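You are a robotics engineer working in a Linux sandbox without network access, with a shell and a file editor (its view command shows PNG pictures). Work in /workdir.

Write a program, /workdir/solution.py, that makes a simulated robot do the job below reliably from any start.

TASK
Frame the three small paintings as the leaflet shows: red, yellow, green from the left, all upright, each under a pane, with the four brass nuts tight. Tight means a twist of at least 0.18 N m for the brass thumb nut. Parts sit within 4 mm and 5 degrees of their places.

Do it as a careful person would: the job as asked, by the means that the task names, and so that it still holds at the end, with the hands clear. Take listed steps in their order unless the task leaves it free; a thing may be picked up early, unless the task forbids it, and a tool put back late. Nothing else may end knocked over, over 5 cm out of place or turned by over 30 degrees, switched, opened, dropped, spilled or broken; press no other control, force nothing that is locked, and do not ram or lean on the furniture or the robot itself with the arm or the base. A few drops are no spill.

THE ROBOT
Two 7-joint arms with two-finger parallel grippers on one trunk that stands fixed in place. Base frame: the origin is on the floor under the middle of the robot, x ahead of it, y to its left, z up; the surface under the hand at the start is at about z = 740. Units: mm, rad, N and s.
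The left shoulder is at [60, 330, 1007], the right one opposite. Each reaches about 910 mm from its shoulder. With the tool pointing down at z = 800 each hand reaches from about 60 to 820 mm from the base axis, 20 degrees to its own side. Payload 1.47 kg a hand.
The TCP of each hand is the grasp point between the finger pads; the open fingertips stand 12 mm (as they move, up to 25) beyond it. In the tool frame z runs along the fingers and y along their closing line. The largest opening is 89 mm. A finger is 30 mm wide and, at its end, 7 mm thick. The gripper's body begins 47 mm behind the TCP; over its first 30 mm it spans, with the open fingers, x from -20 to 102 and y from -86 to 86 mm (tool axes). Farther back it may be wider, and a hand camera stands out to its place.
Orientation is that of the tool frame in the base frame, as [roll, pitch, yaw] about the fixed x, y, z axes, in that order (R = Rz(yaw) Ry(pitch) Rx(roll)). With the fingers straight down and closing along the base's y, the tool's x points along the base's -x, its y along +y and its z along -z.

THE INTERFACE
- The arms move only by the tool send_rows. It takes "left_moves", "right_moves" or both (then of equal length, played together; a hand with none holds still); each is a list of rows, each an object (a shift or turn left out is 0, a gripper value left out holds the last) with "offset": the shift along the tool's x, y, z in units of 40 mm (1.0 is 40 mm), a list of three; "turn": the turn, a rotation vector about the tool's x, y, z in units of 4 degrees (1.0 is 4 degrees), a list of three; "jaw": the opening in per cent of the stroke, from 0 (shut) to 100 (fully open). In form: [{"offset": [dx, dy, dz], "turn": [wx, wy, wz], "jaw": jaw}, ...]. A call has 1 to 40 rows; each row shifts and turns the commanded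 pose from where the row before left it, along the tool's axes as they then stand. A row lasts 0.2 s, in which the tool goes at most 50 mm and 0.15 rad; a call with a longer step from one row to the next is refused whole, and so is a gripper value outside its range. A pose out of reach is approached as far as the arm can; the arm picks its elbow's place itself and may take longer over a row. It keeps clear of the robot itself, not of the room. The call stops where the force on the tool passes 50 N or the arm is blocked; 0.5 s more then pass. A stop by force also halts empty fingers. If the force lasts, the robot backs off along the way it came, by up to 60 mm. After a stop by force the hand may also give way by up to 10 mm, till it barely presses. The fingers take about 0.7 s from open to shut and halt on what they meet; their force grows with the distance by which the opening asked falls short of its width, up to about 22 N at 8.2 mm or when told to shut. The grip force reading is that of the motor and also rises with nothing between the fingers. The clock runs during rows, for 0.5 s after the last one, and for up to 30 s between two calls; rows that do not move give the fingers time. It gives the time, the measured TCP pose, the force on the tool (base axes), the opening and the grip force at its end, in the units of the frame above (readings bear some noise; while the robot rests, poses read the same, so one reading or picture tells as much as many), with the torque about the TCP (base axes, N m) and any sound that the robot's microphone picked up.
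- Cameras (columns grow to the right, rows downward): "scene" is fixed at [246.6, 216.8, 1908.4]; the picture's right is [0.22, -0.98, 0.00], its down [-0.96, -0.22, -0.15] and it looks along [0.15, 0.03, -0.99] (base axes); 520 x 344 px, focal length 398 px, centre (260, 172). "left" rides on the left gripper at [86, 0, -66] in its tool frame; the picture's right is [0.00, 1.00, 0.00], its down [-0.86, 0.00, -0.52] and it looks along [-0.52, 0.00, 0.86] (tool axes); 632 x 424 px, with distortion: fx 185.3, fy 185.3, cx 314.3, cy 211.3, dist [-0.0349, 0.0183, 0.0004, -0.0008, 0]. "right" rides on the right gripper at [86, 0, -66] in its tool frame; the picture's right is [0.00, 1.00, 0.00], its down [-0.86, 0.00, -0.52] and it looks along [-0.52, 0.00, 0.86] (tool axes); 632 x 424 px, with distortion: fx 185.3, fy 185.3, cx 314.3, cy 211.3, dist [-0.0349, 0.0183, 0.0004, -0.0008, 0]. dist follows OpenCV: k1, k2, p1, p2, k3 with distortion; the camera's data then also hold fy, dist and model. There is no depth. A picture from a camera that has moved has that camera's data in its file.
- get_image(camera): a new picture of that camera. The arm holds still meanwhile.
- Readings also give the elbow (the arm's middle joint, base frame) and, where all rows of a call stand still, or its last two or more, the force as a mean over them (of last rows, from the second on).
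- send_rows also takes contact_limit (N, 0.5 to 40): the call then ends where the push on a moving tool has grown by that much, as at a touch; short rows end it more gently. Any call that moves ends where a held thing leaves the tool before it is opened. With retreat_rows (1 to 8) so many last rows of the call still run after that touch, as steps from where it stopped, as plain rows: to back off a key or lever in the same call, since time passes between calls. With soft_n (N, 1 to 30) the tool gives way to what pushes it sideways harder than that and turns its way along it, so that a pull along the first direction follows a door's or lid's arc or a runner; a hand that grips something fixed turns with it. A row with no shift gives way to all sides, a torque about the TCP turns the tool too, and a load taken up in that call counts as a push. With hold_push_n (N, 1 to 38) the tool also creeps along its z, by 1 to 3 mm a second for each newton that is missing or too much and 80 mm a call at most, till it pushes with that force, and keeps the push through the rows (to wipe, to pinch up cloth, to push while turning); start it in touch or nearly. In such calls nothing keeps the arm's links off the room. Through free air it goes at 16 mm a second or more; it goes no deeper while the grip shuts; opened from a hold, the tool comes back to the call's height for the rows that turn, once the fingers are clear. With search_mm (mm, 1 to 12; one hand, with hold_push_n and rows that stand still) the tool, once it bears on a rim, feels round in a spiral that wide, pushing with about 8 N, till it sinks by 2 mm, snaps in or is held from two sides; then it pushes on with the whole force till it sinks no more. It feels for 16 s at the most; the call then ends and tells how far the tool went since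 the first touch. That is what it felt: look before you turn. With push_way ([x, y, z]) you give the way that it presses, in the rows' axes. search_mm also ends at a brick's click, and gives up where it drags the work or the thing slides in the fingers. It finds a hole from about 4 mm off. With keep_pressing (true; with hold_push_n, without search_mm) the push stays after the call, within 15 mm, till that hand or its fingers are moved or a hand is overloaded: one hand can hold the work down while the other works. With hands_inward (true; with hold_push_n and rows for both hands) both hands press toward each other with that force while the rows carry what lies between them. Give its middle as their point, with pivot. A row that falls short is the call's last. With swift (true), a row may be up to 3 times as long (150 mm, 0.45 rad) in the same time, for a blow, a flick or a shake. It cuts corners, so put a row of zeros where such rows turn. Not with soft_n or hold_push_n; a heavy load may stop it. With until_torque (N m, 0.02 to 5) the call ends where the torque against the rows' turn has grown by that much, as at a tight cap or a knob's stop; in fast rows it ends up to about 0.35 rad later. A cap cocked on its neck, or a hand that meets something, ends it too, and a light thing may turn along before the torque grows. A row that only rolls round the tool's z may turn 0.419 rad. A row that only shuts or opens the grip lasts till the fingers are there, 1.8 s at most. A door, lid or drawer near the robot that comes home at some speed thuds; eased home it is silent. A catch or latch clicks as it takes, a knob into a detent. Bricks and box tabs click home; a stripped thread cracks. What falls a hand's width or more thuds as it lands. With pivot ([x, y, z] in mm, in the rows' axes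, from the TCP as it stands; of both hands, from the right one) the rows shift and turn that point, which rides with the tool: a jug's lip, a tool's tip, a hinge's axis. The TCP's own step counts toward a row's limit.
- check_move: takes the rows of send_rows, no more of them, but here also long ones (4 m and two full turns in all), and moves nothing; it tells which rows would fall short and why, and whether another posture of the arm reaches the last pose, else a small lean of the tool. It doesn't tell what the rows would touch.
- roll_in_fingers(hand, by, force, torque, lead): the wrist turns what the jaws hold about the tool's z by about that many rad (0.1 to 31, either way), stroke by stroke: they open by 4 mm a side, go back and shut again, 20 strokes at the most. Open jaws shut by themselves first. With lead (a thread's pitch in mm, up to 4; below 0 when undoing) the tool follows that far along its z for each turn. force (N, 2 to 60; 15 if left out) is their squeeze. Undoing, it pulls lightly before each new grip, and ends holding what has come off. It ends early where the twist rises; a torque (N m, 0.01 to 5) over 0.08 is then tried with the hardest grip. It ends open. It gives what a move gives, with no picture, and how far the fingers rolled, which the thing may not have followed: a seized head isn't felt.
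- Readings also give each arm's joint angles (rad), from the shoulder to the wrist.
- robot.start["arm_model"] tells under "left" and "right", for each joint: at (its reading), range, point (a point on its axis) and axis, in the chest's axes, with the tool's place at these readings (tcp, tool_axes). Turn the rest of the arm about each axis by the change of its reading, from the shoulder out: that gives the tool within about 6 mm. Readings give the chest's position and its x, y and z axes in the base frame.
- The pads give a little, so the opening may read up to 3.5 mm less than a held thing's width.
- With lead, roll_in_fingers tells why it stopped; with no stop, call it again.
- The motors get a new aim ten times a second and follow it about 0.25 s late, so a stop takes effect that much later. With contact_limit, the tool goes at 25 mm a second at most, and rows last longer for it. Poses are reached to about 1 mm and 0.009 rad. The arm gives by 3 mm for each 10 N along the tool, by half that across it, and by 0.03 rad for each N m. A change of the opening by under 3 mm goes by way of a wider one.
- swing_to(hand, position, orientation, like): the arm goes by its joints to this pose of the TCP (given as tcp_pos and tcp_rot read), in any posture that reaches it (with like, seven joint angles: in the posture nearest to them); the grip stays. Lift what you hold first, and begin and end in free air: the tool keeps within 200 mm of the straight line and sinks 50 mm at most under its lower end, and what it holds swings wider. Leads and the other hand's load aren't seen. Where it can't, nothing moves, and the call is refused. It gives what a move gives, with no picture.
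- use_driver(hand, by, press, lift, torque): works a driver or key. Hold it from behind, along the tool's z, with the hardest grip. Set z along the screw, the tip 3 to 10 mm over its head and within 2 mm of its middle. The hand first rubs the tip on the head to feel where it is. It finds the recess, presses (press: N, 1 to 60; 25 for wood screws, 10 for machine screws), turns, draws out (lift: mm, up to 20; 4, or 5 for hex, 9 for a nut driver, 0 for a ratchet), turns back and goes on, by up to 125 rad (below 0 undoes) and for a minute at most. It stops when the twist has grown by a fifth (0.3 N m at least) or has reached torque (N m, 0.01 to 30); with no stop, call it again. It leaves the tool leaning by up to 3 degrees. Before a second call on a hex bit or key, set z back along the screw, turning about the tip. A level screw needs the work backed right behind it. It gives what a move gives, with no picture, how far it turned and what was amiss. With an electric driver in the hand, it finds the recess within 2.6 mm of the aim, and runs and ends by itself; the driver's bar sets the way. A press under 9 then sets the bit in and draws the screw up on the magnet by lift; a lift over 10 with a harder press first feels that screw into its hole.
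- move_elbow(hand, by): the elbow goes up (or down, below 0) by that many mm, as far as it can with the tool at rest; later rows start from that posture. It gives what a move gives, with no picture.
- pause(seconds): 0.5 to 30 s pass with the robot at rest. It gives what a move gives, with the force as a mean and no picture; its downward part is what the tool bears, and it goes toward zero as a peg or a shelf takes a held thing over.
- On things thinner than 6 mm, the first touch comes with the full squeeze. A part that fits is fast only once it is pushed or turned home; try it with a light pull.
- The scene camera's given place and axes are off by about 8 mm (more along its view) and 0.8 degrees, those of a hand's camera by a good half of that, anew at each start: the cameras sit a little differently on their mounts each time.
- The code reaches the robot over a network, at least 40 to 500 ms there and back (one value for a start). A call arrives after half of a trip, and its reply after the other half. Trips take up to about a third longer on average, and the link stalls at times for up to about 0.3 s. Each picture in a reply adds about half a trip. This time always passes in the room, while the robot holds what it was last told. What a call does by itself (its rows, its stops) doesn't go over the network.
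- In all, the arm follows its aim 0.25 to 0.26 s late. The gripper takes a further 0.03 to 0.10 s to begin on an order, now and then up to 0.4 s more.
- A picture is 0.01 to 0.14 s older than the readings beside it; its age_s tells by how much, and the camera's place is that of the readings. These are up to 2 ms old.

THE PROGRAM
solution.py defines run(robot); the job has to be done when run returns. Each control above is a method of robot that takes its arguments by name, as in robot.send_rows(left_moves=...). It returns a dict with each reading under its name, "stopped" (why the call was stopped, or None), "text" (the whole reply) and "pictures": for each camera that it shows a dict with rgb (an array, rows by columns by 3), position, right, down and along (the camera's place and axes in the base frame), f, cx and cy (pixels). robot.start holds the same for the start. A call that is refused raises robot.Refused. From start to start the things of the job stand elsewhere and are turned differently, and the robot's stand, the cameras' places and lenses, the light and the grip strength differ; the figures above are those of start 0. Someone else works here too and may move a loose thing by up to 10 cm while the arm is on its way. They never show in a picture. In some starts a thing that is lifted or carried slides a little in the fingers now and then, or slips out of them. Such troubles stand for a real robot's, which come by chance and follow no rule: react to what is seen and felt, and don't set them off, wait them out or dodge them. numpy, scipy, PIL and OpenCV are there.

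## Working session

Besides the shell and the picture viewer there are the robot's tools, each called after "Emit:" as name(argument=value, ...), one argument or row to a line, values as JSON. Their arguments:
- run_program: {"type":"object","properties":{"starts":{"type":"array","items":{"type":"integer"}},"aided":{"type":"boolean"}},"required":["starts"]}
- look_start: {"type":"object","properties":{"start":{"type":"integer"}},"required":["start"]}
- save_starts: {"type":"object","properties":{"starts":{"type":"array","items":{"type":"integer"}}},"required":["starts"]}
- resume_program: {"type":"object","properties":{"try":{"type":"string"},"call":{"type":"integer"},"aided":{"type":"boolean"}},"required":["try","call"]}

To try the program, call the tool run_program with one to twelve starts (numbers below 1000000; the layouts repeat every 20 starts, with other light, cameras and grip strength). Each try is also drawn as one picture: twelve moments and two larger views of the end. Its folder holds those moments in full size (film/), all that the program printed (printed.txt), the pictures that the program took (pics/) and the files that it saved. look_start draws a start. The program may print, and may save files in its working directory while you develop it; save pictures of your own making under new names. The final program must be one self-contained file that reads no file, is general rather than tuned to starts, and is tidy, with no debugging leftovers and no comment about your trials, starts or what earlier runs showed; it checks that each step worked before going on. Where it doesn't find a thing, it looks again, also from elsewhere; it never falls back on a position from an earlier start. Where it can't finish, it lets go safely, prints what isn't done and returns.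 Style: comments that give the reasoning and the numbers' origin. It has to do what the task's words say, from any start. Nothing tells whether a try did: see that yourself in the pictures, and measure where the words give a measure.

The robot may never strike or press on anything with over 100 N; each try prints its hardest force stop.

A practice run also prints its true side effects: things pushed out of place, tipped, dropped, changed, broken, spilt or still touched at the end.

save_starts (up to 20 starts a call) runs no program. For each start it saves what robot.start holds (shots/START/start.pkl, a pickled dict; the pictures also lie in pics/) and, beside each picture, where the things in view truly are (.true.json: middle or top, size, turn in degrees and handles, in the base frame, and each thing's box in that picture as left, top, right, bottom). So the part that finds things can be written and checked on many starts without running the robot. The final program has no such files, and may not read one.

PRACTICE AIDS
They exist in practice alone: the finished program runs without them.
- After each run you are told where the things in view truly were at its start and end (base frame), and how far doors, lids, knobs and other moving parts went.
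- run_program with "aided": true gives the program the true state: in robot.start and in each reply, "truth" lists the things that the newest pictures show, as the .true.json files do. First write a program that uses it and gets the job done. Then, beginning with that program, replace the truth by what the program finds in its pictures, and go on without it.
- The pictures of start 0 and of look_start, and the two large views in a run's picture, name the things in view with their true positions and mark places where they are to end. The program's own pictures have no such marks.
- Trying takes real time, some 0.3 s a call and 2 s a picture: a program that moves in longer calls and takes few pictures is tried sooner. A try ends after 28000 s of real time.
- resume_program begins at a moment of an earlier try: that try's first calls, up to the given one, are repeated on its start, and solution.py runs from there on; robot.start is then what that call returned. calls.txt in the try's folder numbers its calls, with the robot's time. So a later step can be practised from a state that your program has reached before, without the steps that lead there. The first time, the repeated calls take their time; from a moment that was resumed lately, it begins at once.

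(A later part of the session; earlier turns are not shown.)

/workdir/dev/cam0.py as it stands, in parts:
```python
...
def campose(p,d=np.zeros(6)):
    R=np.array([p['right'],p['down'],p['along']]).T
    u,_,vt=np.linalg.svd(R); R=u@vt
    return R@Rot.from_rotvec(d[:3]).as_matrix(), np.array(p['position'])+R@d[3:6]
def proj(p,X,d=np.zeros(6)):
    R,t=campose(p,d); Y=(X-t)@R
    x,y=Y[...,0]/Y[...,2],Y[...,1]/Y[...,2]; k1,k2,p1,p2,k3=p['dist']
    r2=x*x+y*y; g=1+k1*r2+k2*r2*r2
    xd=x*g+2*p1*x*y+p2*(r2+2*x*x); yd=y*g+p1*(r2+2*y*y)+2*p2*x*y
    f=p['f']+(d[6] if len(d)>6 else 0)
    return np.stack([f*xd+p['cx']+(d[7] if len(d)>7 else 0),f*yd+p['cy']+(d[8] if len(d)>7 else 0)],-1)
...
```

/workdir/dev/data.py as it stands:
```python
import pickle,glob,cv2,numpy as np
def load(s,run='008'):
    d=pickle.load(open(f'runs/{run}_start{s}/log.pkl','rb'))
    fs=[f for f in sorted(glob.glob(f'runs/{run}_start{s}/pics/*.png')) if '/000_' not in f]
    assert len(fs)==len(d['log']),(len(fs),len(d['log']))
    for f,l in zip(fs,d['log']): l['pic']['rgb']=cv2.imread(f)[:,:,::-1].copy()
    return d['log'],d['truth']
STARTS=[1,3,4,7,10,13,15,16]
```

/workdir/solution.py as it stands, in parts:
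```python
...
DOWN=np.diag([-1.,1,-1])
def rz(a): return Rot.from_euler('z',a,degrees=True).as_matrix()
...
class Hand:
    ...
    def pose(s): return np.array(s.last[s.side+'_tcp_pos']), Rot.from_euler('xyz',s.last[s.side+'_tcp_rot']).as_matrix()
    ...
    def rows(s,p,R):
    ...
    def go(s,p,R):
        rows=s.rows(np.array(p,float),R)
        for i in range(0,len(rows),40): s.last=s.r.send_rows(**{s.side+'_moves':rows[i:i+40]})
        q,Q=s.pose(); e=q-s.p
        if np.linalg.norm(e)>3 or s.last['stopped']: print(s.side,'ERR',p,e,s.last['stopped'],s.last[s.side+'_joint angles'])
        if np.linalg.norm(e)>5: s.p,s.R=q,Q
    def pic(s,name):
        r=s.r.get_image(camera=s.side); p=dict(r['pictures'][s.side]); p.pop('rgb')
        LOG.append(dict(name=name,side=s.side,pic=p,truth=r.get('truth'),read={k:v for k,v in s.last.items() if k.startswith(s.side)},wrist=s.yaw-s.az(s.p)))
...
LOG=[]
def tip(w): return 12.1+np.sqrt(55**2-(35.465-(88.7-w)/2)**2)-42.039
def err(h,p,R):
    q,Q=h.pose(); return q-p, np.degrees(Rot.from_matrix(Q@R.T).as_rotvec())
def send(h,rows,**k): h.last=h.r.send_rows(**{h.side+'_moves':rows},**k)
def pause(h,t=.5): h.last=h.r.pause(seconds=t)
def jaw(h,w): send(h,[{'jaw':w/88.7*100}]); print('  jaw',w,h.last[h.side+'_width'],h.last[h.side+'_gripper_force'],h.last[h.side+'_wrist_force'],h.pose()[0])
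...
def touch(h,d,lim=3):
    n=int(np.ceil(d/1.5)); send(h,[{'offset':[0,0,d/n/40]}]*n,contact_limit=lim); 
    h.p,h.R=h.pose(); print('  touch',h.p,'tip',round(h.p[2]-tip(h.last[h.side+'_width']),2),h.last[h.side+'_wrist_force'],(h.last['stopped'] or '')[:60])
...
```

View /workdir/view/t.png

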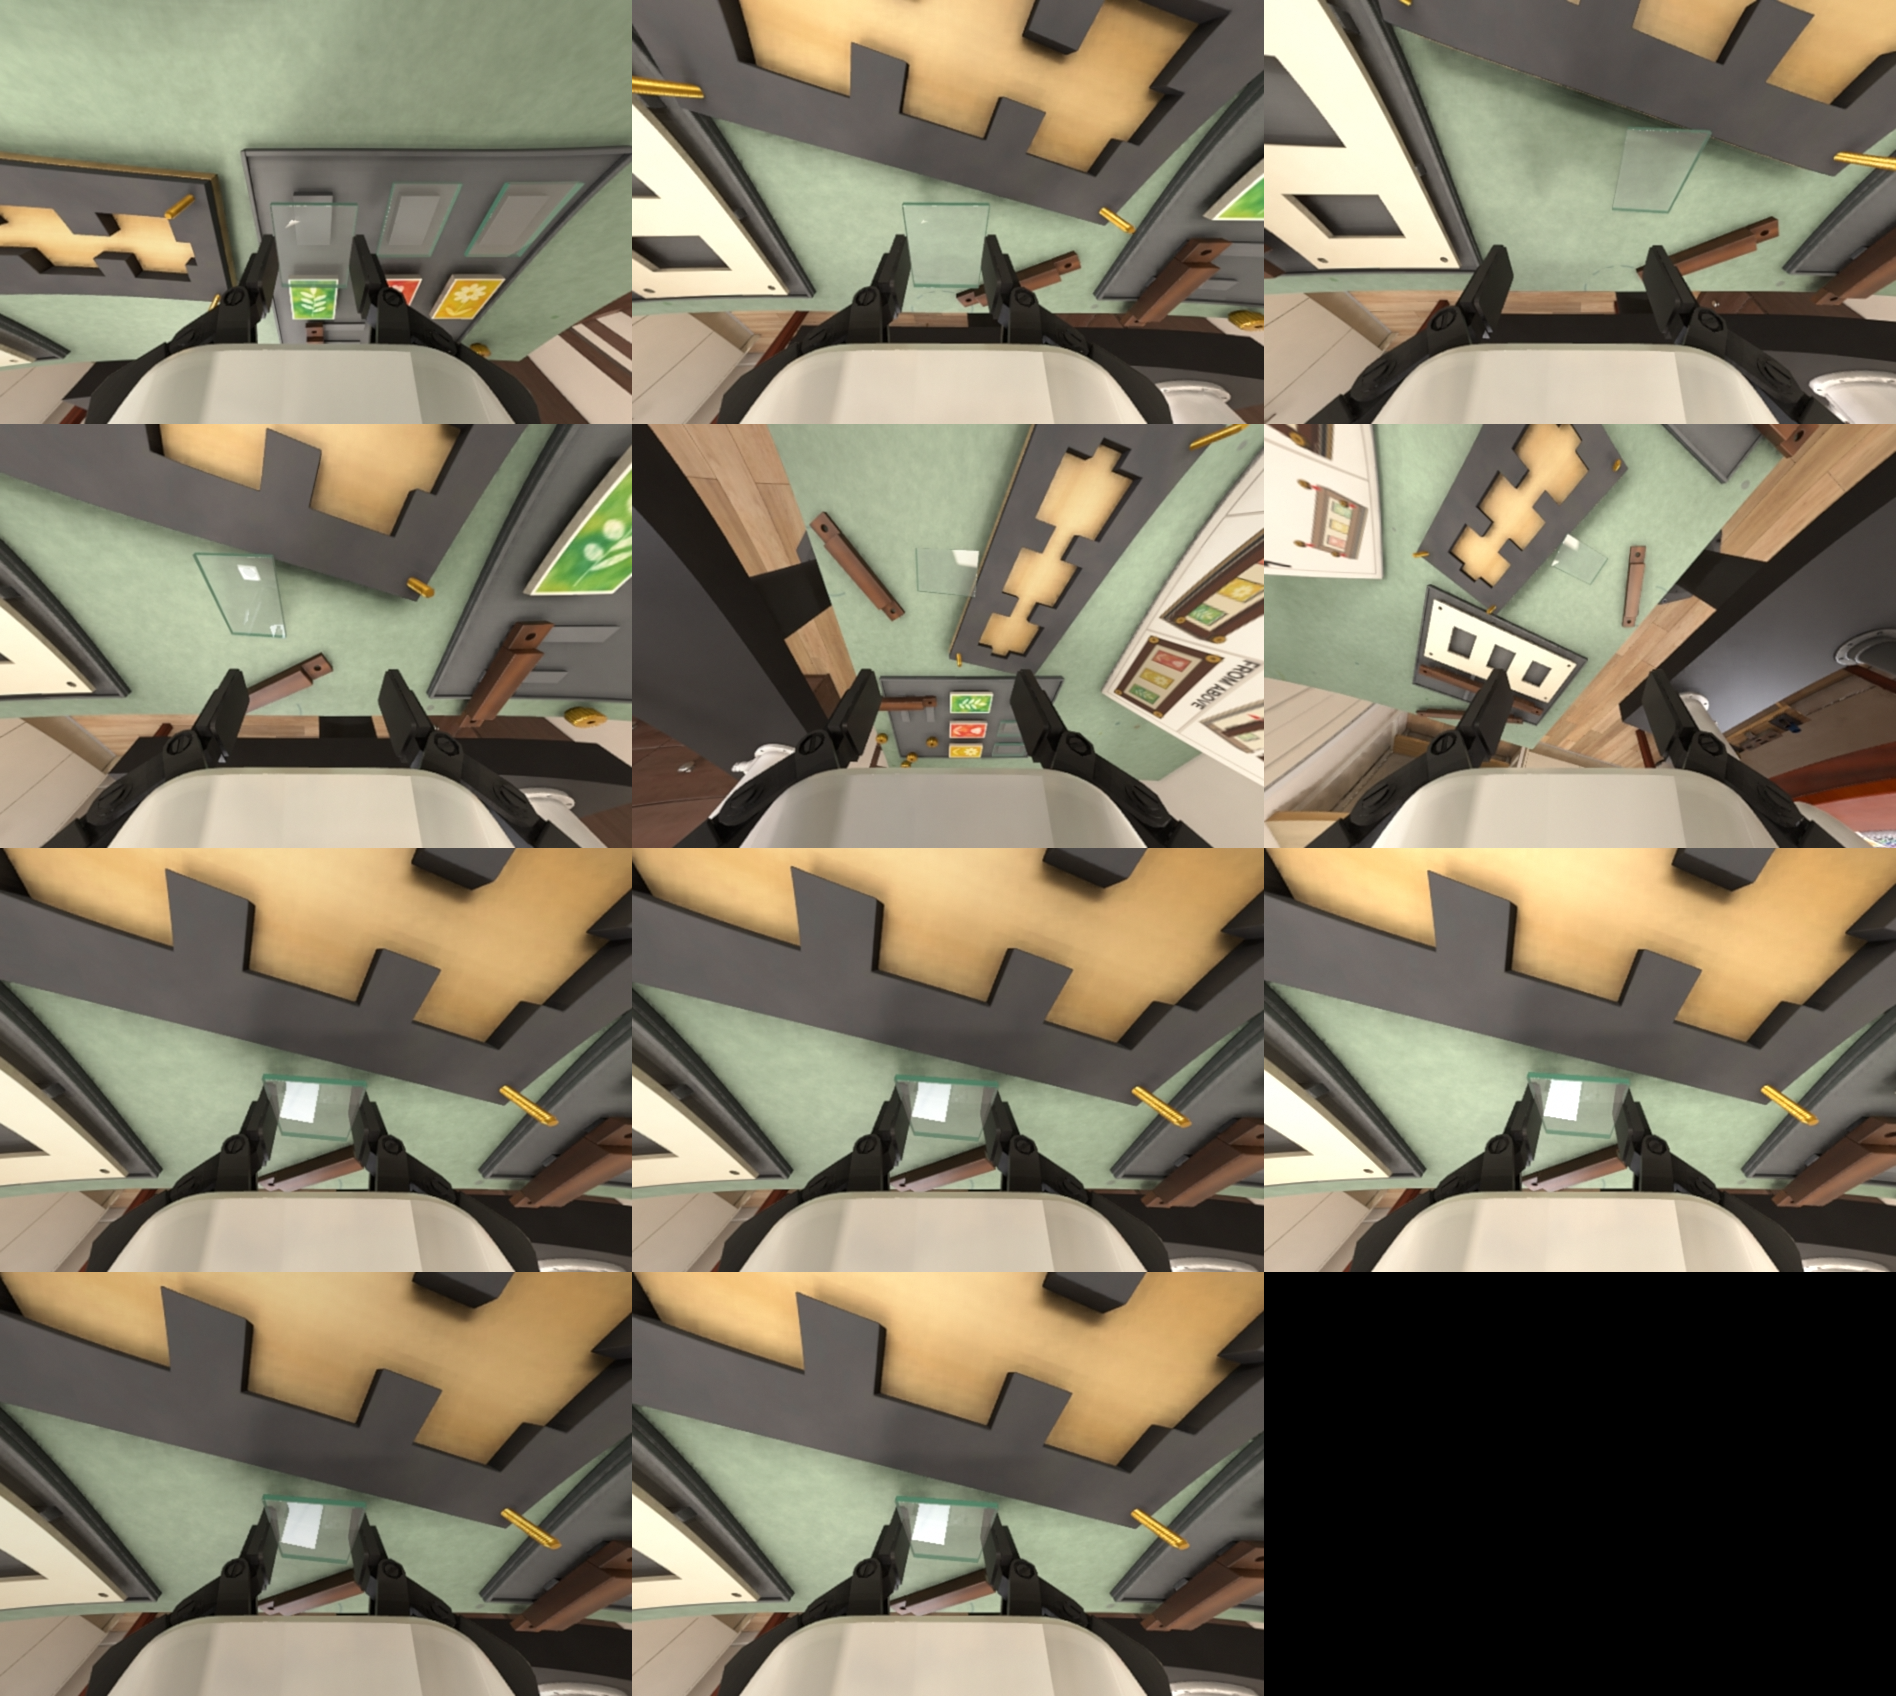

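```bash
cd /workdir
cp solution.py dev/exp9.py; python - <<'EOF'
s=open('dev/exp9.py').read().split('def run(robot)')[0]
s+='''
def zexact(h,p,R,tol=.25):
    p=np.array(p,float); send(h,h.rows(p,R)+[{}])
    for k in range(12):
        e,a=err(h,p,R)
        if abs(e[2])<tol and abs(e[:2]).max()<1.2: break
        send(h,h.rows(h.p-.6*e,R))
def run(robot):
    T=robot.start['truth']; L,R=Hand(robot,'left'),Hand(robot,'right')
    get=lambda n:[t for t in T if t['name']==n]
    D=rz(180)@DOWN; h=R; L.go([330,560,980],D)
    for name,top in(('acrylic pane',758),('green painting',760)):
        t=max(get(name),key=lambda t:t['centre'][1]); c=np.array(t['centre']); Q=rz(t['yaw']+270)@DOWN
        h.go([*c[:2],830],Q); jaw(h,10); h.go([*c[:2],top+5+tip(10)],Q); touch(h,9); h.go([*c[:2],800],Q); jaw(h,58)
        for dep in(3.,2.5,2,1.6,1.2,.8):
            zexact(h,[*c[:2],top-dep+tip(52)],Q); d=top+tip(52)-h.pose()[0][2]; send(h,[{'jaw':45}]); w=h.last['right_width']
            print(name,'depth %.2f -> %.2f'%(d,top+tip(52)-h.pose()[0][2]),w,h.last['right_gripper_force'],h.last['right_wrist_force'])
            if w>45:
                send(h,h.rows(h.p+[0,0,4],h.R)+h.rows(h.p+[0,30,0],h.R)+h.rows(h.p+[0,-30,0],h.R)); h.pic('held')
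                print('   lifted',h.last['right_width'],h.last['stopped'],[(t['centre'],t['tilt']) for t in LOG[-1]['truth'] if t['name']==name and abs(t['centre'][1]-c[1])<40]); touch(h,8)
            send(h,[{'jaw':65}]); h.go([*c[:2],795],Q)
        h.go([*c[:2],830],Q)
    pickle.dump(dict(log=LOG,truth=T),open('log.pkl','wb'))
'''
open('solution.py','w').write(s)
EOF
```

```text
(no output)
```

Emit:
run_program(
  starts=[0,9],
  aided=true,
)

```text
start 0: the program ran to its end; ended at 103 s after 102 calls; force stops 0; side effects: none; picture: runs/010_start0/film.png
truly, at the start (base frame, mm): frame back middle [494.0, 169.0, 765.0], turned -175.0 degrees; red painting middle [490.0, -120.0, 757.0], turned -91.0 degrees; acrylic pane middle [596.0, -34.0, 756.0], turned -91.0 degrees; yellow painting middle [490.0, -207.0, 757.0], turned -91.0 degrees; acrylic pane middle [595.0, -121.0, 756.0], turned -91.0 degrees; green painting middle [491.0, -33.0, 757.0], turned -91.0 degrees; acrylic pane middle [595.0, -208.0, 756.0], turned -91.0 degrees; window mount middle [484.0, 445.0, 756.0], turned 3.0 degrees; short frame rail middle [312.0, -13.0, 753.0], turned 97.0 degrees; long frame rail middle [470.0, 679.0, 747.0], turned 2.0 degrees; short frame rail middle [396.0, -289.0, 747.0], turned 2.0 degrees; long frame rail middle [415.0, 582.0, 760.0], turned 6.0 degrees; brass thumb nut middle [401.0, -145.0, 753.0], turned -78.0 degrees; brass thumb nut middle [411.0, -226.0, 753.0], turned 89.0 degrees; brass thumb nut middle [361.0, -204.0, 753.0], turned -68.0 degrees; brass thumb nut middle [293.0, -302.0, 747.0], turned 44.0 degrees
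truly, at the end (base frame, mm): frame back middle [494.0, 169.0, 765.0], turned -175.0 degrees; red painting middle [490.0, -120.0, 757.0], turned -91.0 degrees; acrylic pane middle [599.0, -25.0, 756.0], turned -90.0 degrees; yellow painting middle [490.0, -207.0, 757.0], turned -91.0 degrees; acrylic pane middle [595.0, -121.0, 756.0], turned -91.0 degrees; green painting middle [491.0, -24.0, 757.0], turned -89.0 degrees; acrylic pane middle [595.0, -208.0, 756.0], turned -91.0 degrees; window mount middle [484.0, 445.0, 756.0], turned 3.0 degrees; short frame rail middle [312.0, -13.0, 753.0], turned 97.0 degrees; long frame rail middle [470.0, 679.0, 747.0], turned 2.0 degrees; short frame rail middle [396.0, -289.0, 747.0], turned 2.0 degrees; long frame rail middle [415.0, 582.0, 760.0], turned 6.0 degrees; brass thumb nut middle [401.0, -145.0, 753.0], turned -78.0 degrees; brass thumb nut middle [411.0, -226.0, 753.0], turned 89.0 degrees; brass thumb nut middle [361.0, -204.0, 753.0], turned -68.0 degrees; brass thumb nut middle [293.0, -302.0, 747.0], turned 44.0 degrees
  jaw 10 10.3 0.0 [0.3, 0.3, -0.8] [595.6 -34.6 830.2]
  touch [595.9 -34.2 783.1] tip 758.17 [-0.6, 0.0, 0.3] stopped in row 5 (right hand): the force on the tool changed
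  jaw 58 58.1 0.1 [0.7, -0.7, -0.3] [595.6 -32.6 799.8]
acrylic pane depth 3.03 -> 3.13 52.1 21.9 [0.0, 0.3, 0.3]
   lifted 52.1 None [([596.0, -35.0, 760.0], 0)]
  touch [595.8 -35.  777.4] tip 755.09 [-0.8, 0.6, 0.3] stopped in row 5 (right hand): the force on the tool changed
acrylic pane depth 2.33 -> -1.67 40.5 1.1 [0.1, -0.1, 5.6]
acrylic pane depth 2.03 -> -1.57 39.6 0.2 [-0.8, -0.8, 0.9]
right ERR [np.float64(596.0), np.float64(-34.0), 795] [ 0.2 -1.3  3.1] None [1.121, 0.866, -0.822, 1.562, 0.714, 1.028, 0.112]
acrylic pane depth 1.43 -> 1.03 40.7 0.1 [0.2, 0.2, 0.3]
right ERR [np.float64(596.0), np.float64(-34.0), 795] [ 0.4 -1.5  3.9] None [1.114, 0.859, -0.813, 1.564, 0.703, 1.026, 0.117]
acrylic pane depth 1.03 -> 0.83 40.5 0.2 [-0.8, 0.5, -0.5]
right ERR [np.float64(596.0), np.float64(-34.0), 795] [ 0.9 -1.7  3.6] None [1.124, 0.869, -0.831, 1.562, 0.721, 1.033, 0.106]
acrylic pane depth 0.93 -> 0.83 40.5 0.2 [-0.4, 0.6, 0.5]
right ERR [np.float64(596.0), np.float64(-34.0), 795] [ 0.  -0.8  2.9] None [1.119, 0.864, -0.819, 1.564, 0.712, 1.026, 0.112]
right ERR [np.float64(596.0), np.float64(-34.0), 830] [ 0.8 -0.6  3.3] None [1.127, 0.81, -0.846, 1.545, 0.665, 1.086, 0.138]
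right ERR [np.float64(491.0), np.float64(-33.0), 830] [ 0.  -3.4  0.6] None [1.475, 0.562, -0.967, 1.99, 0.602, 0.894, 0.204]
  jaw 10 10.0 0.0 [0.8, 0.2, -0.4] [490.8 -36.4 830.8]
  touch [492.5 -33.8 785. ] tip 760.08 [0.3, 0.4, 2.8] 
  jaw 58 57.8 0.0 [0.0, -0.2, -0.5] [491.  -33.1 799.1]
green painting depth 3.23 -> 3.23 52.2 22.4 [0.3, 0.3, 0.5]
   lifted 52.2 None [([489.0, -32.0, 760.0], 1)]
  touch [490.4 -30.7 778.9] tip 756.6 [-0.4, 0.4, 0.3] stopped in row 5 (right hand): the force on the tool changed
green painting depth 2.33 -> 2.23 40.7 0.7 [1.6, 2.3, 1.4]
green painting depth 1.83 -> 1.33 40.0 0.5 [-0.3, 1.6, 1.6]
green painting depth 1.63 -> 1.23 40.4 0.9 [-0.3, 1.3, 1.6]
green painting depth 1.43 -> 0.53 40.2 2.0 [-0.1, 2.1, 2.5]
green painting depth 1.03 -> 0.53 40.5 0.1 [-0.2, 0.5, 1.1]

start 9: the program ran to its end; ended at 118 s after 109 calls; force stops 0; side effects: none; picture: runs/010_start9/film.png
truly, at the start (base frame, mm): frame back middle [541.0, 183.0, 765.0], turned -91.0 degrees; red painting middle [485.0, -125.0, 757.0], turned -90.0 degrees; acrylic pane middle [590.0, -38.0, 756.0], turned -90.0 degrees; yellow painting middle [485.0, -212.0, 757.0], turned -90.0 degrees; acrylic pane middle [590.0, -125.0, 756.0], turned -90.0 degrees; green painting middle [485.0, -38.0, 757.0], turned -90.0 degrees; acrylic pane middle [590.0, -212.0, 756.0], turned -90.0 degrees; window mount middle [483.0, 452.0, 756.0], turned -1.0 degrees; short frame rail middle [407.0, -70.0, 757.0], turned -90.0 degrees; long frame rail middle [484.0, 559.0, 761.0], turned -1.0 degrees; short frame rail middle [326.0, 115.0, 747.0], turned 72.0 degrees; long frame rail middle [448.0, 671.0, 754.0], turned 27.0 degrees; brass thumb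 nut middle [370.0, -189.0, 753.0], turned -13.0 degrees; brass thumb nut middle [407.0, -252.0, 753.0], turned -61.0 degrees; brass thumb nut middle [309.0, -184.0, 750.0], turned -162.0 degrees; brass thumb nut middle [307.0, -306.0, 747.0], turned -142.0 degrees
truly, at the end (base frame, mm): frame back middle [541.0, 183.0, 765.0], turned -91.0 degrees; red painting middle [485.0, -125.0, 757.0], turned -90.0 degrees; acrylic pane middle [592.0, -32.0, 756.0], turned -91.0 degrees; yellow painting middle [485.0, -212.0, 757.0], turned -90.0 degrees; acrylic pane middle [590.0, -125.0, 756.0], turned -90.0 degrees; green painting middle [486.0, -31.0, 757.0], turned -88.0 degrees; acrylic pane middle [590.0, -212.0, 756.0], turned -90.0 degrees; window mount middle [483.0, 452.0, 756.0], turned -1.0 degrees; short frame rail middle [407.0, -70.0, 757.0], turned -90.0 degrees; long frame rail middle [484.0, 559.0, 761.0], turned -1.0 degrees; short frame rail middle [326.0, 115.0, 747.0], turned 72.0 degrees; long frame rail middle [448.0, 671.0, 754.0], turned 27.0 degrees; brass thumb nut middle [370.0, -189.0, 753.0], turned -13.0 degrees; brass thumb nut middle [407.0, -252.0, 753.0], turned -61.0 degrees; brass thumb nut middle [309.0, -184.0, 750.0], turned -161.0 degrees; brass thumb nut middle [307.0, -306.0, 747.0], turned -142.0 degrees
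  jaw 10 10.5 0.1 [1.1, 0.1, 0.5] [589.3 -37.8 829.8]
  touch [589.3 -37.9 783.1] tip 758.16 [0.2, -0.3, 0.2] stopped in row 5 (right hand): the force on the tool changed
  jaw 58 58.5 0.0 [-0.4, -0.3, 0.3] [590.  -38.9 800.4]
acrylic pane depth 3.13 -> 2.93 51.9 21.2 [-0.2, 0.2, 0.5]
   lifted 51.9 None [([590.0, -38.0, 760.0], 0)]
  touch [590.6 -38.5 777.4] tip 755.05 [1.0, 0.3, 0.6] stopped in row 6 (right hand): the force on the tool changed
acrylic pane depth 2.63 -> 2.73 52.2 20.9 [0.5, -0.1, 0.8]
   lifted 52.2 None [([593.0, -40.0, 761.0], 0)]
  touch [589.9 -38.4 777.5] tip 755.2 [0.5, -0.5, 0.2] stopped in row 6 (right hand): the force on the tool changed
acrylic pane depth 2.23 -> -1.87 37.9 0.6 [0.5, 0.9, 6.1]
acrylic pane depth 1.13 -> -1.77 39.9 0.4 [-0.2, -0.9, 5.7]
acrylic pane depth 1.13 -> -1.57 39.9 0.1 [-0.3, -1.2, 4.7]
acrylic pane depth 0.93 -> -1.67 40.5 0.7 [0.0, -0.9, 4.1]
  jaw 10 9.9 0.1 [0.8, 0.4, -0.4] [485.  -36.5 828.7]
  touch [485.3 -36.9 785. ] tip 760.05 [0.8, -0.4, 0.4] stopped in row 6 (right hand): the force on the tool changed
  jaw 58 57.5 0.0 [0.1, 0.0, 0.1] [485.1 -38.4 800.4]
green painting depth 3.13 -> 3.03 51.9 21.4 [0.0, -0.5, 0.2]
   lifted 51.9 None [([486.0, -39.0, 760.0], 0)]
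  touch [484.9 -38.9 779.2] tip 756.85 [-0.4, -0.1, 0.0] stopped in row 5 (right hand): the force on the tool changed
green painting depth 2.63 -> 2.33 51.8 21.0 [-0.6, 0.6, 0.3]
   lifted 51.8 None [([484.0, -38.0, 760.0], 1)]
  touch [484.8 -37.  780.1] tip 757.74 [0.9, 0.7, -0.1] stopped in row 4 (right hand): the force on the tool changed
green painting depth 2.23 -> -1.67 40.6 1.1 [-2.1, -2.1, 6.6]
green painting depth 1.83 -> 1.33 40.9 1.4 [-1.1, 1.7, 1.7]
green painting depth 1.23 -> -0.07 40.5 2.2 [-0.3, 0.0, 2.2]
green painting depth 1.13 -> 0.33 40.6 1.2 [0.2, 0.5, 2.1]
```

```bash
cd /workdir; cp solution.py dev/exp10.py; python - <<'EOF'
s=open('dev/exp9.py').read().split('def run(robot)')[0]
s+='''
def run(robot):
    h=Hand(robot,'left') if 'left_tcp_pos' in robot.start else None
    if h is None:
        robot.start.update(robot.pause(seconds=.5)); h=Hand(robot,'left')
    def roll(by,**k):
        j=h.last['left_joint angles'][6]; t=h.last['clock']; h.last=robot.roll_in_fingers(hand='left',by=by,lead=1.,**k)
        print('roll',by,k,'j7',j,'->',h.last['left_joint angles'][6],'dt %.1f'%(h.last['clock']-t),h.pose()[0],h.last['left_width'],h.last['stopped'],{k:v for k,v in h.last.items() if not k.startswith(('left','right','chest','text','truth','pict'))})
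        print('    ',[x for x in h.last['text'].split('\\n') if not x.startswith(('left_','right_','chest','clock','truth'))][:4])
    def turn(a):
        n=int(np.ceil(abs(a)/.4)); send(h,[{'turn':[0,0,np.degrees(a/n)/4]}]*n); print('turn',a,h.last['left_joint angles'][6],h.pose()[0])
    print(h.pose()[0],h.last['left_joint angles'],h.last['left_width'])
    turn(-1.5); roll(1.); roll(1.); turn(-3.); roll(2.); turn(-2); roll(3.,torque=.25); roll(31,torque=.3); roll(3,torque=.3); roll(3,torque=.45)
    h.p,h.R=h.pose(); send(h,[{'offset':[0,0,-1]}]*2); h.pic('end')
'''
open('solution.py','w').write(s)
EOF
```

```text
(no output)
```

Emit:
resume_program(
  try="006_start0",
  call=226,
  aided=true,
)

```text
start 0: the program ran to its end; ended at 273 s after 12 calls; force stops 2, the hardest at 50 N; side effects: none; picture: runs/011_start0/film.png
truly, at the start (base frame, mm): frame back middle [494.0, 169.0, 765.0], turned -175.0 degrees; red painting middle [490.0, -120.0, 757.0], turned -91.0 degrees; acrylic pane middle [596.0, -34.0, 756.0], turned -91.0 degrees; yellow painting middle [490.0, -207.0, 757.0], turned -91.0 degrees; acrylic pane middle [595.0, -121.0, 756.0], turned -91.0 degrees; green painting middle [491.0, -33.0, 757.0], turned -91.0 degrees; acrylic pane middle [595.0, -208.0, 756.0], turned -91.0 degrees; window mount middle [484.0, 445.0, 756.0], turned 3.0 degrees; short frame rail middle [312.0, -13.0, 753.0], turned 97.0 degrees; long frame rail middle [470.0, 679.0, 747.0], turned 2.0 degrees; short frame rail middle [396.0, -289.0, 747.0], turned 2.0 degrees; long frame rail middle [415.0, 582.0, 760.0], turned 6.0 degrees; brass thumb nut middle [401.0, -145.0, 753.0], turned -78.0 degrees; brass thumb nut middle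 [411.0, -226.0, 753.0], turned 89.0 degrees; brass thumb nut middle [361.0, -204.0, 753.0], turned -68.0 degrees; brass thumb nut middle [293.0, -302.0, 747.0], turned 44.0 degrees
truly, at the end (base frame, mm): frame back middle [493.0, 169.0, 765.0], turned -176.0 degrees; red painting middle [490.0, -119.0, 757.0], turned -91.0 degrees; acrylic pane middle [575.0, 171.0, 767.0], turned 6.0 degrees; yellow painting middle [490.0, -207.0, 757.0], turned -91.0 degrees; acrylic pane middle [595.0, -121.0, 756.0], turned -91.0 degrees; green painting middle [492.0, -27.0, 757.0], turned -91.0 degrees; acrylic pane middle [595.0, -208.0, 756.0], turned -91.0 degrees; window mount middle [494.0, 168.0, 769.0], turned 4.0 degrees; short frame rail middle [311.0, -13.0, 753.0], turned 96.0 degrees; long frame rail middle [470.0, 679.0, 747.0], turned 2.0 degrees; short frame rail middle [396.0, -289.0, 747.0], turned 2.0 degrees; long frame rail middle [415.0, 582.0, 760.0], turned 6.0 degrees; brass thumb nut middle [401.0, -145.0, 753.0], turned -78.0 degrees; brass thumb nut middle [411.0, -226.0, 753.0], turned 89.0 degrees; brass thumb nut middle [361.0, -204.0, 753.0], turned -68.0 degrees; brass thumb nut middle [293.0, -302.0, 747.0], turned 44.0 degrees
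.3 827.5] 0.0 the jaws are shut, and hold nothing {'stopped': 'the jaws are shut, and hold nothing', 'clock': 267.1, 'stops so far': '2, the hardest at 50 N', 'fingers rolled': 0.0, 'strokes': 0}
     ['stops so far: 2, the hardest at 50 N', 'fingers rolled: 0.0', 'strokes: 0', 'stopped: the jaws are shut, and hold nothing']
turn -2 3.075 [357.1 213.2 831.1]
roll 3.0 {'torque': 0.25} j7 3.075 -> 3.074 dt 0.9 [356.8 212.5 831.7] 0.0 the jaws are shut, and hold nothing {'stopped': 'the jaws are shut, and hold nothing', 'clock': 269.5, 'the left forearm leant on something, up to 46 N': '', 'hardest press of base, trunk or arm so far': '88 N', 'stops so far': '3, the hardest at 50 N', 'fingers rolled': 0.0, 'strokes': 0}
     ['the left forearm leant on something, up to 46 N', 'hardest press of base, trunk or arm so far: 88 N', 'stops so far: 3, the hardest at 50 N', 'fingers rolled: 0.0']
roll 31 {'torque': 0.3} j7 3.074 -> 3.074 dt 0.9 [356.8 212.4 831.7] 0.0 the jaws are shut, and hold nothing {'stopped': 'the jaws are shut, and hold nothing', 'clock': 270.4, 'the left forearm leant on something, up to 7 N': '', 'hardest press of base, trunk or arm so far': '88 N', 'stops so far': '3, the hardest at 50 N', 'fingers rolled': 0.0, 'strokes': 0}
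     ['the left forearm leant on something, up to 7 N', 'hardest press of base, trunk or arm so far: 88 N', 'stops so far: 3, the hardest at 50 N', 'fingers rolled: 0.0']
roll 3 {'torque': 0.3} j7 3.074 -> 3.074 dt 0.8 [356.8 212.4 831.7] 0.0 the jaws are shut, and hold nothing {'stopped': 'the jaws are shut, and hold nothing', 'clock': 271.2, 'the left forearm leant on something, up to 7 N': '', 'hardest press of base, trunk or arm so far': '88 N', 'stops so far': '3, the hardest at 50 N', 'fingers rolled': 0.0, 'strokes': 0}
     ['the left forearm leant on something, up to 7 N', 'hardest press of base, trunk or arm so far: 88 N', 'stops so far: 3, the hardest at 50 N', 'fingers rolled: 0.0']
roll 3 {'torque': 0.45} j7 3.074 -> 3.074 dt 0.9 [356.8 212.4 831.7] 0.0 the jaws are shut, and hold nothing {'stopped': 'the jaws are shut, and hold nothing', 'clock': 272.1, 'the left forearm leant on something, up to 6 N': '', 'hardest press of base, trunk or arm so far': '88 N', 'stops so far': '3, the hardest at 50 N', 'fingers rolled': 0.0, 'strokes': 0}
     ['the left forearm leant on something, up to 6 N', 'hardest press of base, trunk or arm so far: 88 N', 'stops so far: 3, the hardest at 50 N', 'fingers rolled: 0.0']
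```

```bash
cd /workdir; cut -c1-330 runs/011_start0/printed.txt | head -14; cat runs/011_start0/calls.txt | tail -18 | tr '\n' ';'; echo; tail -22 runs/006_start0/printed.txt | cut -c1-260; tail -12 runs/006_start0/calls.txt| tr '\n' ';'
```

```text
[357.6 215.3 828.3] [0.988, -0.312, -0.66, 2.747, -0.305, 0.67, -0.454] 0.0
turn -1.5 0.934 [357.3 215.9 827.8]
roll 1.0 {} j7 0.934 -> 0.93 dt 2.1 [357.5 215.8 828. ] 0.0 the jaws are shut, and hold nothing {'stopped': 'the jaws are shut, and hold nothing', 'clock': 260.2, 'stops so far': '2, the hardest at 50 N', 'fingers rolled': 0.0, 'strokes': 0}
     ['stops so far: 2, the hardest at 50 N', 'fingers rolled: 0.0', 'strokes: 0', 'stopped: the jaws are shut, and hold nothing']
roll 1.0 {} j7 0.93 -> 0.93 dt 2.1 [357.5 215.8 828. ] 0.0 the jaws are shut, and hold nothing {'stopped': 'the jaws are shut, and hold nothing', 'clock': 262.3, 'stops so far': '2, the hardest at 50 N', 'fingers rolled': 0.0, 'strokes': 0}
     ['stops so far: 2, the hardest at 50 N', 'fingers rolled: 0.0', 'strokes: 0', 'stopped: the jaws are shut, and hold nothing']
turn -3.0 3.065 [357.2 215.4 827.1]
roll 2.0 {} j7 3.065 -> 3.063 dt 2.1 [357.1 215.3 827.5] 0.0 the jaws are shut, and hold nothing {'stopped': 'the jaws are shut, and hold nothing', 'clock': 267.1, 'stops so far': '2, the hardest at 50 N', 'fingers rolled': 0.0, 'strokes': 0}
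     ['stops so far: 2, the hardest at 50 N', 'fingers rolled: 0.0', 'strokes: 0', 'stopped: the jaws are shut, and hold nothing']
turn -2 3.075 [357.1 213.2 831.1]
roll 3.0 {'torque': 0.25} j7 3.075 -> 3.074 dt 0.9 [356.8 212.5 831.7] 0.0 the jaws are shut, and hold nothing {'stopped': 'the jaws are shut, and hold nothing', 'clock': 269.5, 'the left forearm leant on something, up to 46 N': '', 'hardest press of base, trunk or arm so far': '88 N', 'stops so far': '3, the hardest at 50 N', '
     ['the left forearm leant on something, up to 46 N', 'hardest press of base, trunk or arm so far: 88 N', 'stops so far: 3, the hardest at 50 N', 'fingers rolled: 0.0']
roll 31 {'torque': 0.3} j7 3.074 -> 3.074 dt 0.9 [356.8 212.4 831.7] 0.0 the jaws are shut, and hold nothing {'stopped': 'the jaws are shut, and hold nothing', 'clock': 270.4, 'the left forearm leant on something, up to 7 N': '', 'hardest press of base, trunk or arm so far': '88 N', 'stops so far': '3, the hardest at 50 N', 'fin
     ['the left forearm leant on something, up to 7 N', 'hardest press of base, trunk or arm so far: 88 N', 'stops so far: 3, the hardest at 50 N', 'fingers rolled: 0.0']
221 251.2 s send_rows;222 252.3 s pause;223 252.3 s get_image;224 254.5 s roll_in_fingers;225 254.6 s get_image;226 256.7 s roll_in_fingers;227 258.1 s send_rows;228 260.2 s roll_in_fingers;229 262.3 s roll_in_fingers;230 265.0 s send_rows;231 267.1 s roll_in_fingers;232 268.6 s send_rows;233 269.5 s roll_in_fingers;234 270.4 s roll_in_fingers;235 271.2 s roll_in_fingers;236 272.1 s roll_in_fingers;237 273.1 s send_rows;238 273.2 s get_image;
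left_width: 40.1
left_gripper_force: 0.0
left_joint angles: [0.944, -0.26, -0.628, 2.773, -0.265, 0.599, -2.522]
left_elbow: [62.2, 374.4, 1301.8]
right_tcp_pos: [350.8, -449.1, 1050.0]
right_tcp_rot: [-3.142, 0.0, 3.141]
right_wrist_force: [0.1, 0.0, 0.3]
right_mean force: [-0.12, 0.06, -0.05]
right_torque: [0.02, 0.01, 0.0]
right_width: 88.7
right_gripper_force: 0.1
right_joint angles: [0.986, -1.079, -0.805, 2.251, -0.702, 1.749, -2.763]
right_elbow: [-44.3, -551.2, 1177.2]
chest position: [-0.1, 0.0, 1007.0]
chest axes: [[1.0, 0.0, 0.0], [0.0, 1.0, 0.0], [0.0, 0.0, 1.0]]
fingers rolled: 12.008
strokes: 5
   TRUE frame back [493.0, 169.0, 765.0] -175.0 0 [740.0, 790.0]
   TRUE brass thumb nut [356.0, 218.0, 792.0] -15.0 0 [785.0, 799.0]
   TRUE brass thumb nut [411.0, -226.0, 753.0] 89.0 0 [746.0, 760.0]
   TRUE brass thumb nut [361.0, -204.0, 753.0] -68.0 0 [746.0, 760.0]
   TRUE brass thumb nut [293.0, -302.0, 747.0] 44.0 0 [740.0, 754.0]
216 250.8 s send_rows;217 251.6 s send_rows;218 252.3 s send_rows;219 253.1 s send_rows;220 253.2 s get_image;221 255.2 s send_rows;222 256.3 s pause;223 256.4 s get_image;224 296.2 s roll_in_fingers;225 296.3 s get_image;226 344.8 s roll_in_fingers;227 344.9 s get_image;
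```

View /workdir/runs/011_start0/film.png

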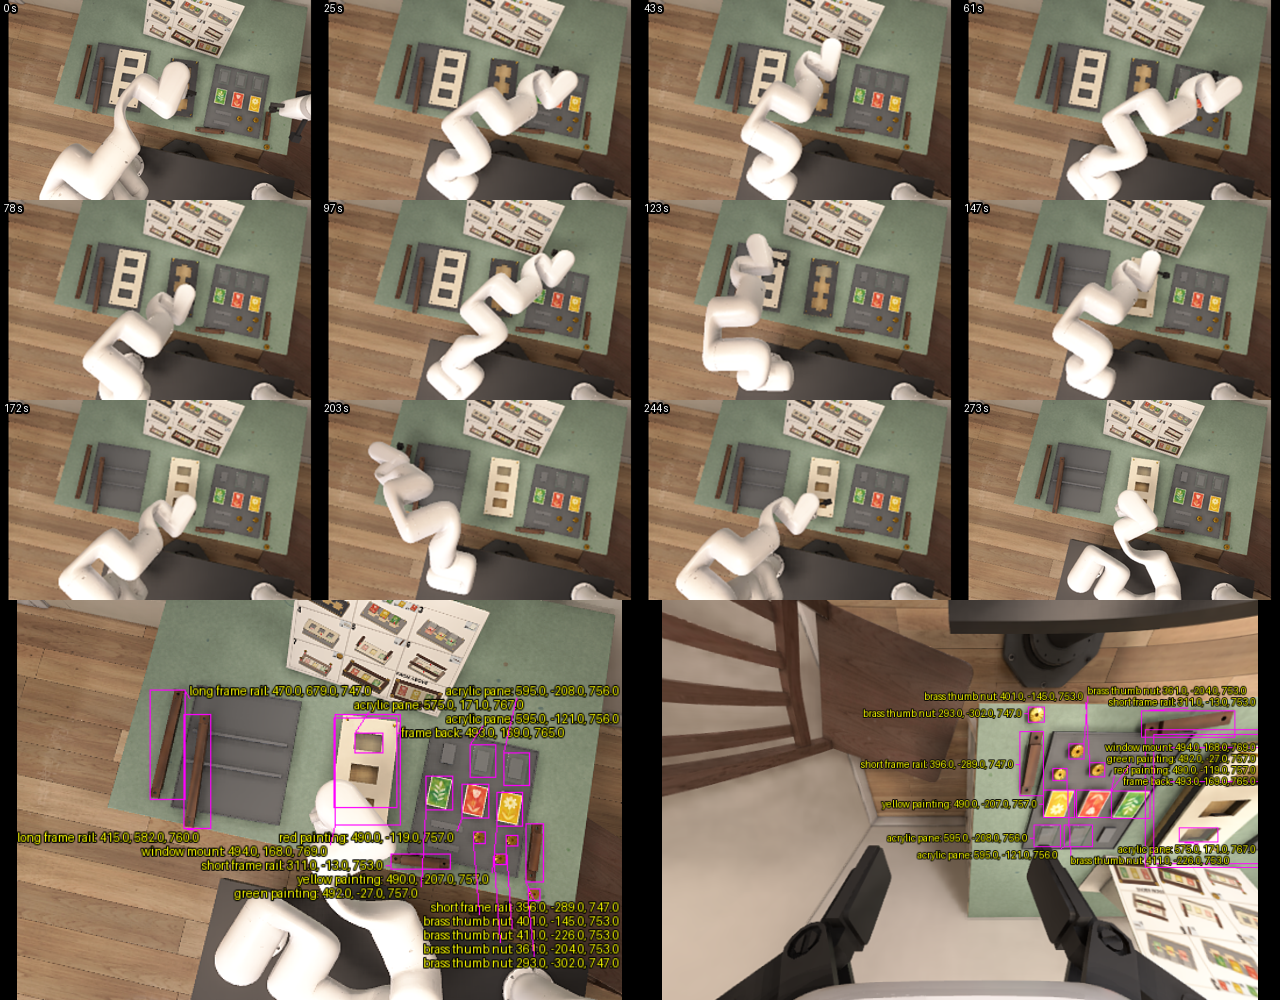

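```bash
cd /workdir
cat > dev/col.py <<'EOF'
import sys; sys.path.insert(0,'dev')
from data import *; from cam0 import *; from lay import truth
def logs(rgb):
    return np.log(cv2.GaussianBlur(rgb.astype(np.float32),(0,0),.7)+4)
def table(lg):
    g=lg[...,1]-(lg[...,0]+lg[...,2])/2; w=lg[...,0]-lg[...,2]
    m=(g>.07)&(g<.3)&(abs(w)<.45)&(lg[...,1]>4.3)
    return np.median(lg[m],0),m.mean()
pts={'frame':('frame back',[(x,y,-1) for x in(-90,0,90) for y in(-56,56)]),'wood':('frame back',[(x,0,-11) for x in(-82,0,82)]),
 'mount':('window mount',[(x,y,2) for x in(-90,0,90) for y in(-54,54)]),'long':('long frame rail',[(x,0,7) for x in(-90,-30,30,90)]),'short':('short frame rail',[(x,0,7) for x in(-25,25)]),
 'nut':('brass thumb nut',[(0,0,0)]),'red':('red painting',[(x,0,3) for x in(-13,13)]),'yellow':('yellow painting',[(x,-5,3) for x in(-14,14)]),'green':('green painting',[(x,-24,3) for x in(-14,14)]),
 'tray':('red painting',[(x,52,-11) for x in(-43,43)]),'pane':('acrylic pane',[(0,0,2)])}
out={k:[] for k in pts}; tabs=[]
for s in STARTS:
    L,T=load(s); tb={'left':[],'right':[]}
    for l in L:
        p=l['pic']; lg=logs(p['rgb']); t,fr=table(lg); tb[l['side']].append([t[1],t[0]-t[1],t[2]-t[1],fr])
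        for k,(n,P) in pts.items():
            for o in l['truth']:
                if o['name']!=n: continue
                X=np.array(P,float)@Rot.from_euler('z',o['yaw'],degrees=True).as_matrix().T+o['centre']
                R,c=campose(p); d=(X-c)@R[:,2]
                for (u,v),z in zip(proj(p,X),d):
                    if 60<z<330 and 60<u<570 and 10<v<235:
                        r=int(max(1,(10 if k=='nut' else 3)*185/z)); q=np.median(lg[int(v)-r:int(v)+r+1,int(u)-r:int(u)+r+1].reshape(-1,3),0)-t
                        out[k].append([q[1],q[0]-q[1],q[2]-q[1]])
    for k in tb: a=np.array(tb[k]); print(s,k,'table',np.median(a,0),a.std(0),a[:,3].min())
for k,v in out.items():
    v=np.array(v); print(k,len(v),*['%s %s'%(n,np.percentile(v[:,i],[3,25,50,75,97]).round(2)) for i,n in enumerate(('G','R-G','B-G'))])
EOF
python dev/col.py
```

```text
1 left table [ 5.112 -0.103 -0.141  0.234] [0.068 0.005 0.005 0.052] 0.150417213995701
1 right table [ 5.155 -0.046 -0.172  0.208] [0.129 0.003 0.013 0.064] 0.16437783615954144
3 left table [ 5.115 -0.019 -0.197  0.232] [0.126 0.003 0.006 0.057] 0.13886732744208263
3 right table [ 5.068 -0.018 -0.229  0.216] [0.128 0.004 0.017 0.071] 0.12095474086458084
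4 left table [ 5.165 -0.067 -0.155  0.242] [0.066 0.004 0.003 0.052] 0.1474989550991163
4 right table [ 5.187 -0.127 -0.134  0.242] [0.125 0.004 0.012 0.07 ] 0.18822396704084068
7 left table [ 5.08  -0.092 -0.153  0.269] [0.106 0.004 0.005 0.064] 0.14833487580606639
7 right table [ 4.904 -0.029 -0.2    0.229] [0.096 0.004 0.011 0.063] 0.15603728803439218
10 left table [ 5.208 -0.043 -0.186  0.227] [0.091 0.003 0.003 0.056] 0.1466331800812037
10 right table [ 5.15  -0.106 -0.154  0.25 ] [0.145 0.006 0.016 0.09 ] 0.15959368282780034
13 left table [ 5.12  -0.059 -0.186  0.222] [0.051 0.004 0.005 0.052] 0.13259045856221638
13 right table [ 5.139 -0.018 -0.183  0.211] [0.109 0.004 0.014 0.076] 0.12144733699546215
15 left table [ 5.229 -0.047 -0.197  0.237] [0.081 0.002 0.005 0.056] 0.1672028003343683
15 right table [ 5.18  -0.019 -0.203  0.211] [0.14  0.004 0.015 0.08 ] 0.11498761046095056
16 left table [ 5.011 -0.066 -0.172  0.234] [0.059 0.003 0.005 0.044] 0.17388270241222833
16 right table [ 5.008 -0.064 -0.183  0.205] [0.113 0.004 0.011 0.076] 0.09548901361356579
frame 347 G [-0.84 -0.69 -0.62 -0.55 -0.44] R-G [0.12 0.13 0.13 0.14 0.14] B-G [0.12 0.13 0.14 0.14 0.15]
wood 190 G [-0.02  0.09  0.17  0.22  0.31] R-G [0.09 0.17 0.22 0.25 0.28] B-G [-0.23 -0.19 -0.17 -0.14 -0.09]
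mount 207 G [0.22 0.32 0.35 0.39 0.47] R-G [0.04 0.06 0.1  0.13 0.16] B-G [0.01 0.03 0.04 0.06 0.14]
long 220 G [-0.85 -0.69 -0.59 -0.48 -0.29] R-G [0.3  0.37 0.4  0.43 0.46] B-G [-0.16 -0.11 -0.08 -0.04  0.01]
short 181 G [-0.94 -0.74 -0.58 -0.33 -0.14] R-G [0.28 0.35 0.43 0.47 0.51] B-G [-0.22 -0.16 -0.09 -0.03  0.05]
nut 182 G [nan nan nan nan nan] R-G [nan nan nan nan nan] B-G [nan nan nan nan nan]
red 134 G [-0.87 -0.65 -0.43 -0.3  -0.  ] R-G [0.61 0.74 0.82 0.93 1.05] B-G [-0.33 -0.24 -0.17 -0.12  0.01]
yellow 106 G [-0.11  0.02  0.13  0.23  0.43] R-G [0.13 0.22 0.27 0.3  0.36] B-G [-1.41 -1.31 -1.17 -0.89 -0.6 ]
green 143 G [-0.11  0.02  0.09  0.16  0.4 ] R-G [-0.46 -0.32 -0.27 -0.23 -0.06] B-G [-0.72 -0.64 -0.61 -0.56 -0.17]
tray 196 G [-0.7  -0.43 -0.29 -0.15  0.01] R-G [0.09 0.1  0.11 0.12 0.13] B-G [0.11 0.12 0.12 0.13 0.15]
pane 188 G [-0.38 -0.24 -0.16 -0.08  0.19] R-G [0.08 0.09 0.1  0.1  0.11] B-G [0.1  0.11 0.12 0.13 0.14]
numpy/_core/fromnumeric.py:3860: RuntimeWarning: Mean of empty slice.
  return _methods._mean(a, axis=axis, dtype=dtype,
numpy/_core/_methods.py:136: RuntimeWarning: invalid value encountered in divide
  ret = um.true_divide(
```

```bash
cd /workdir; cat > dev/t1.py <<'EOF'
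exec(open('dev/col.py').read().split('pts=')[0])
rows=[]
def show(p,c):
    lg=logs(p['rgb']); t,_=table(lg); a=lg[...,0]-lg[...,1]-(t[0]-t[1])-.11
    u,v=proj(p,np.array(c,float)).astype(int); u=np.clip(u,80,550); v=np.clip(v,65,350)
    A=np.clip(160+a*600,0,255).astype(np.uint8)
    im=np.hstack([p['rgb'][v-65:v+65,u-70:u+70],np.dstack([A]*3)[v-65:v+65,u-70:u+70]])
    return cv2.resize(im,None,fx=1.7,fy=1.7,interpolation=cv2.INTER_CUBIC)
for s in (1,3,7,13,16):
    L,T=load(s); c=sorted([t['centre'] for t in T if t['name']=='acrylic pane'],key=lambda c:c[1])[0]
    ps=[l for l in L if l['name']=='acrylic pane'][:2]+[[l for l in L if l['name']=='cal'][6],[l for l in L if l['name']=='survey'][0]]
    rows.append(np.hstack([show(l['pic'],c) for l in ps]))
L,T=load(19,'009'); rows.append(np.hstack([show(l['pic'],[489,149,755]) for l in L[2:6]]))
cv2.imwrite('view/t.png',np.vstack(rows)[:,:,::-1])
EOF
python dev/t1.py
```

```text
(no output)
```

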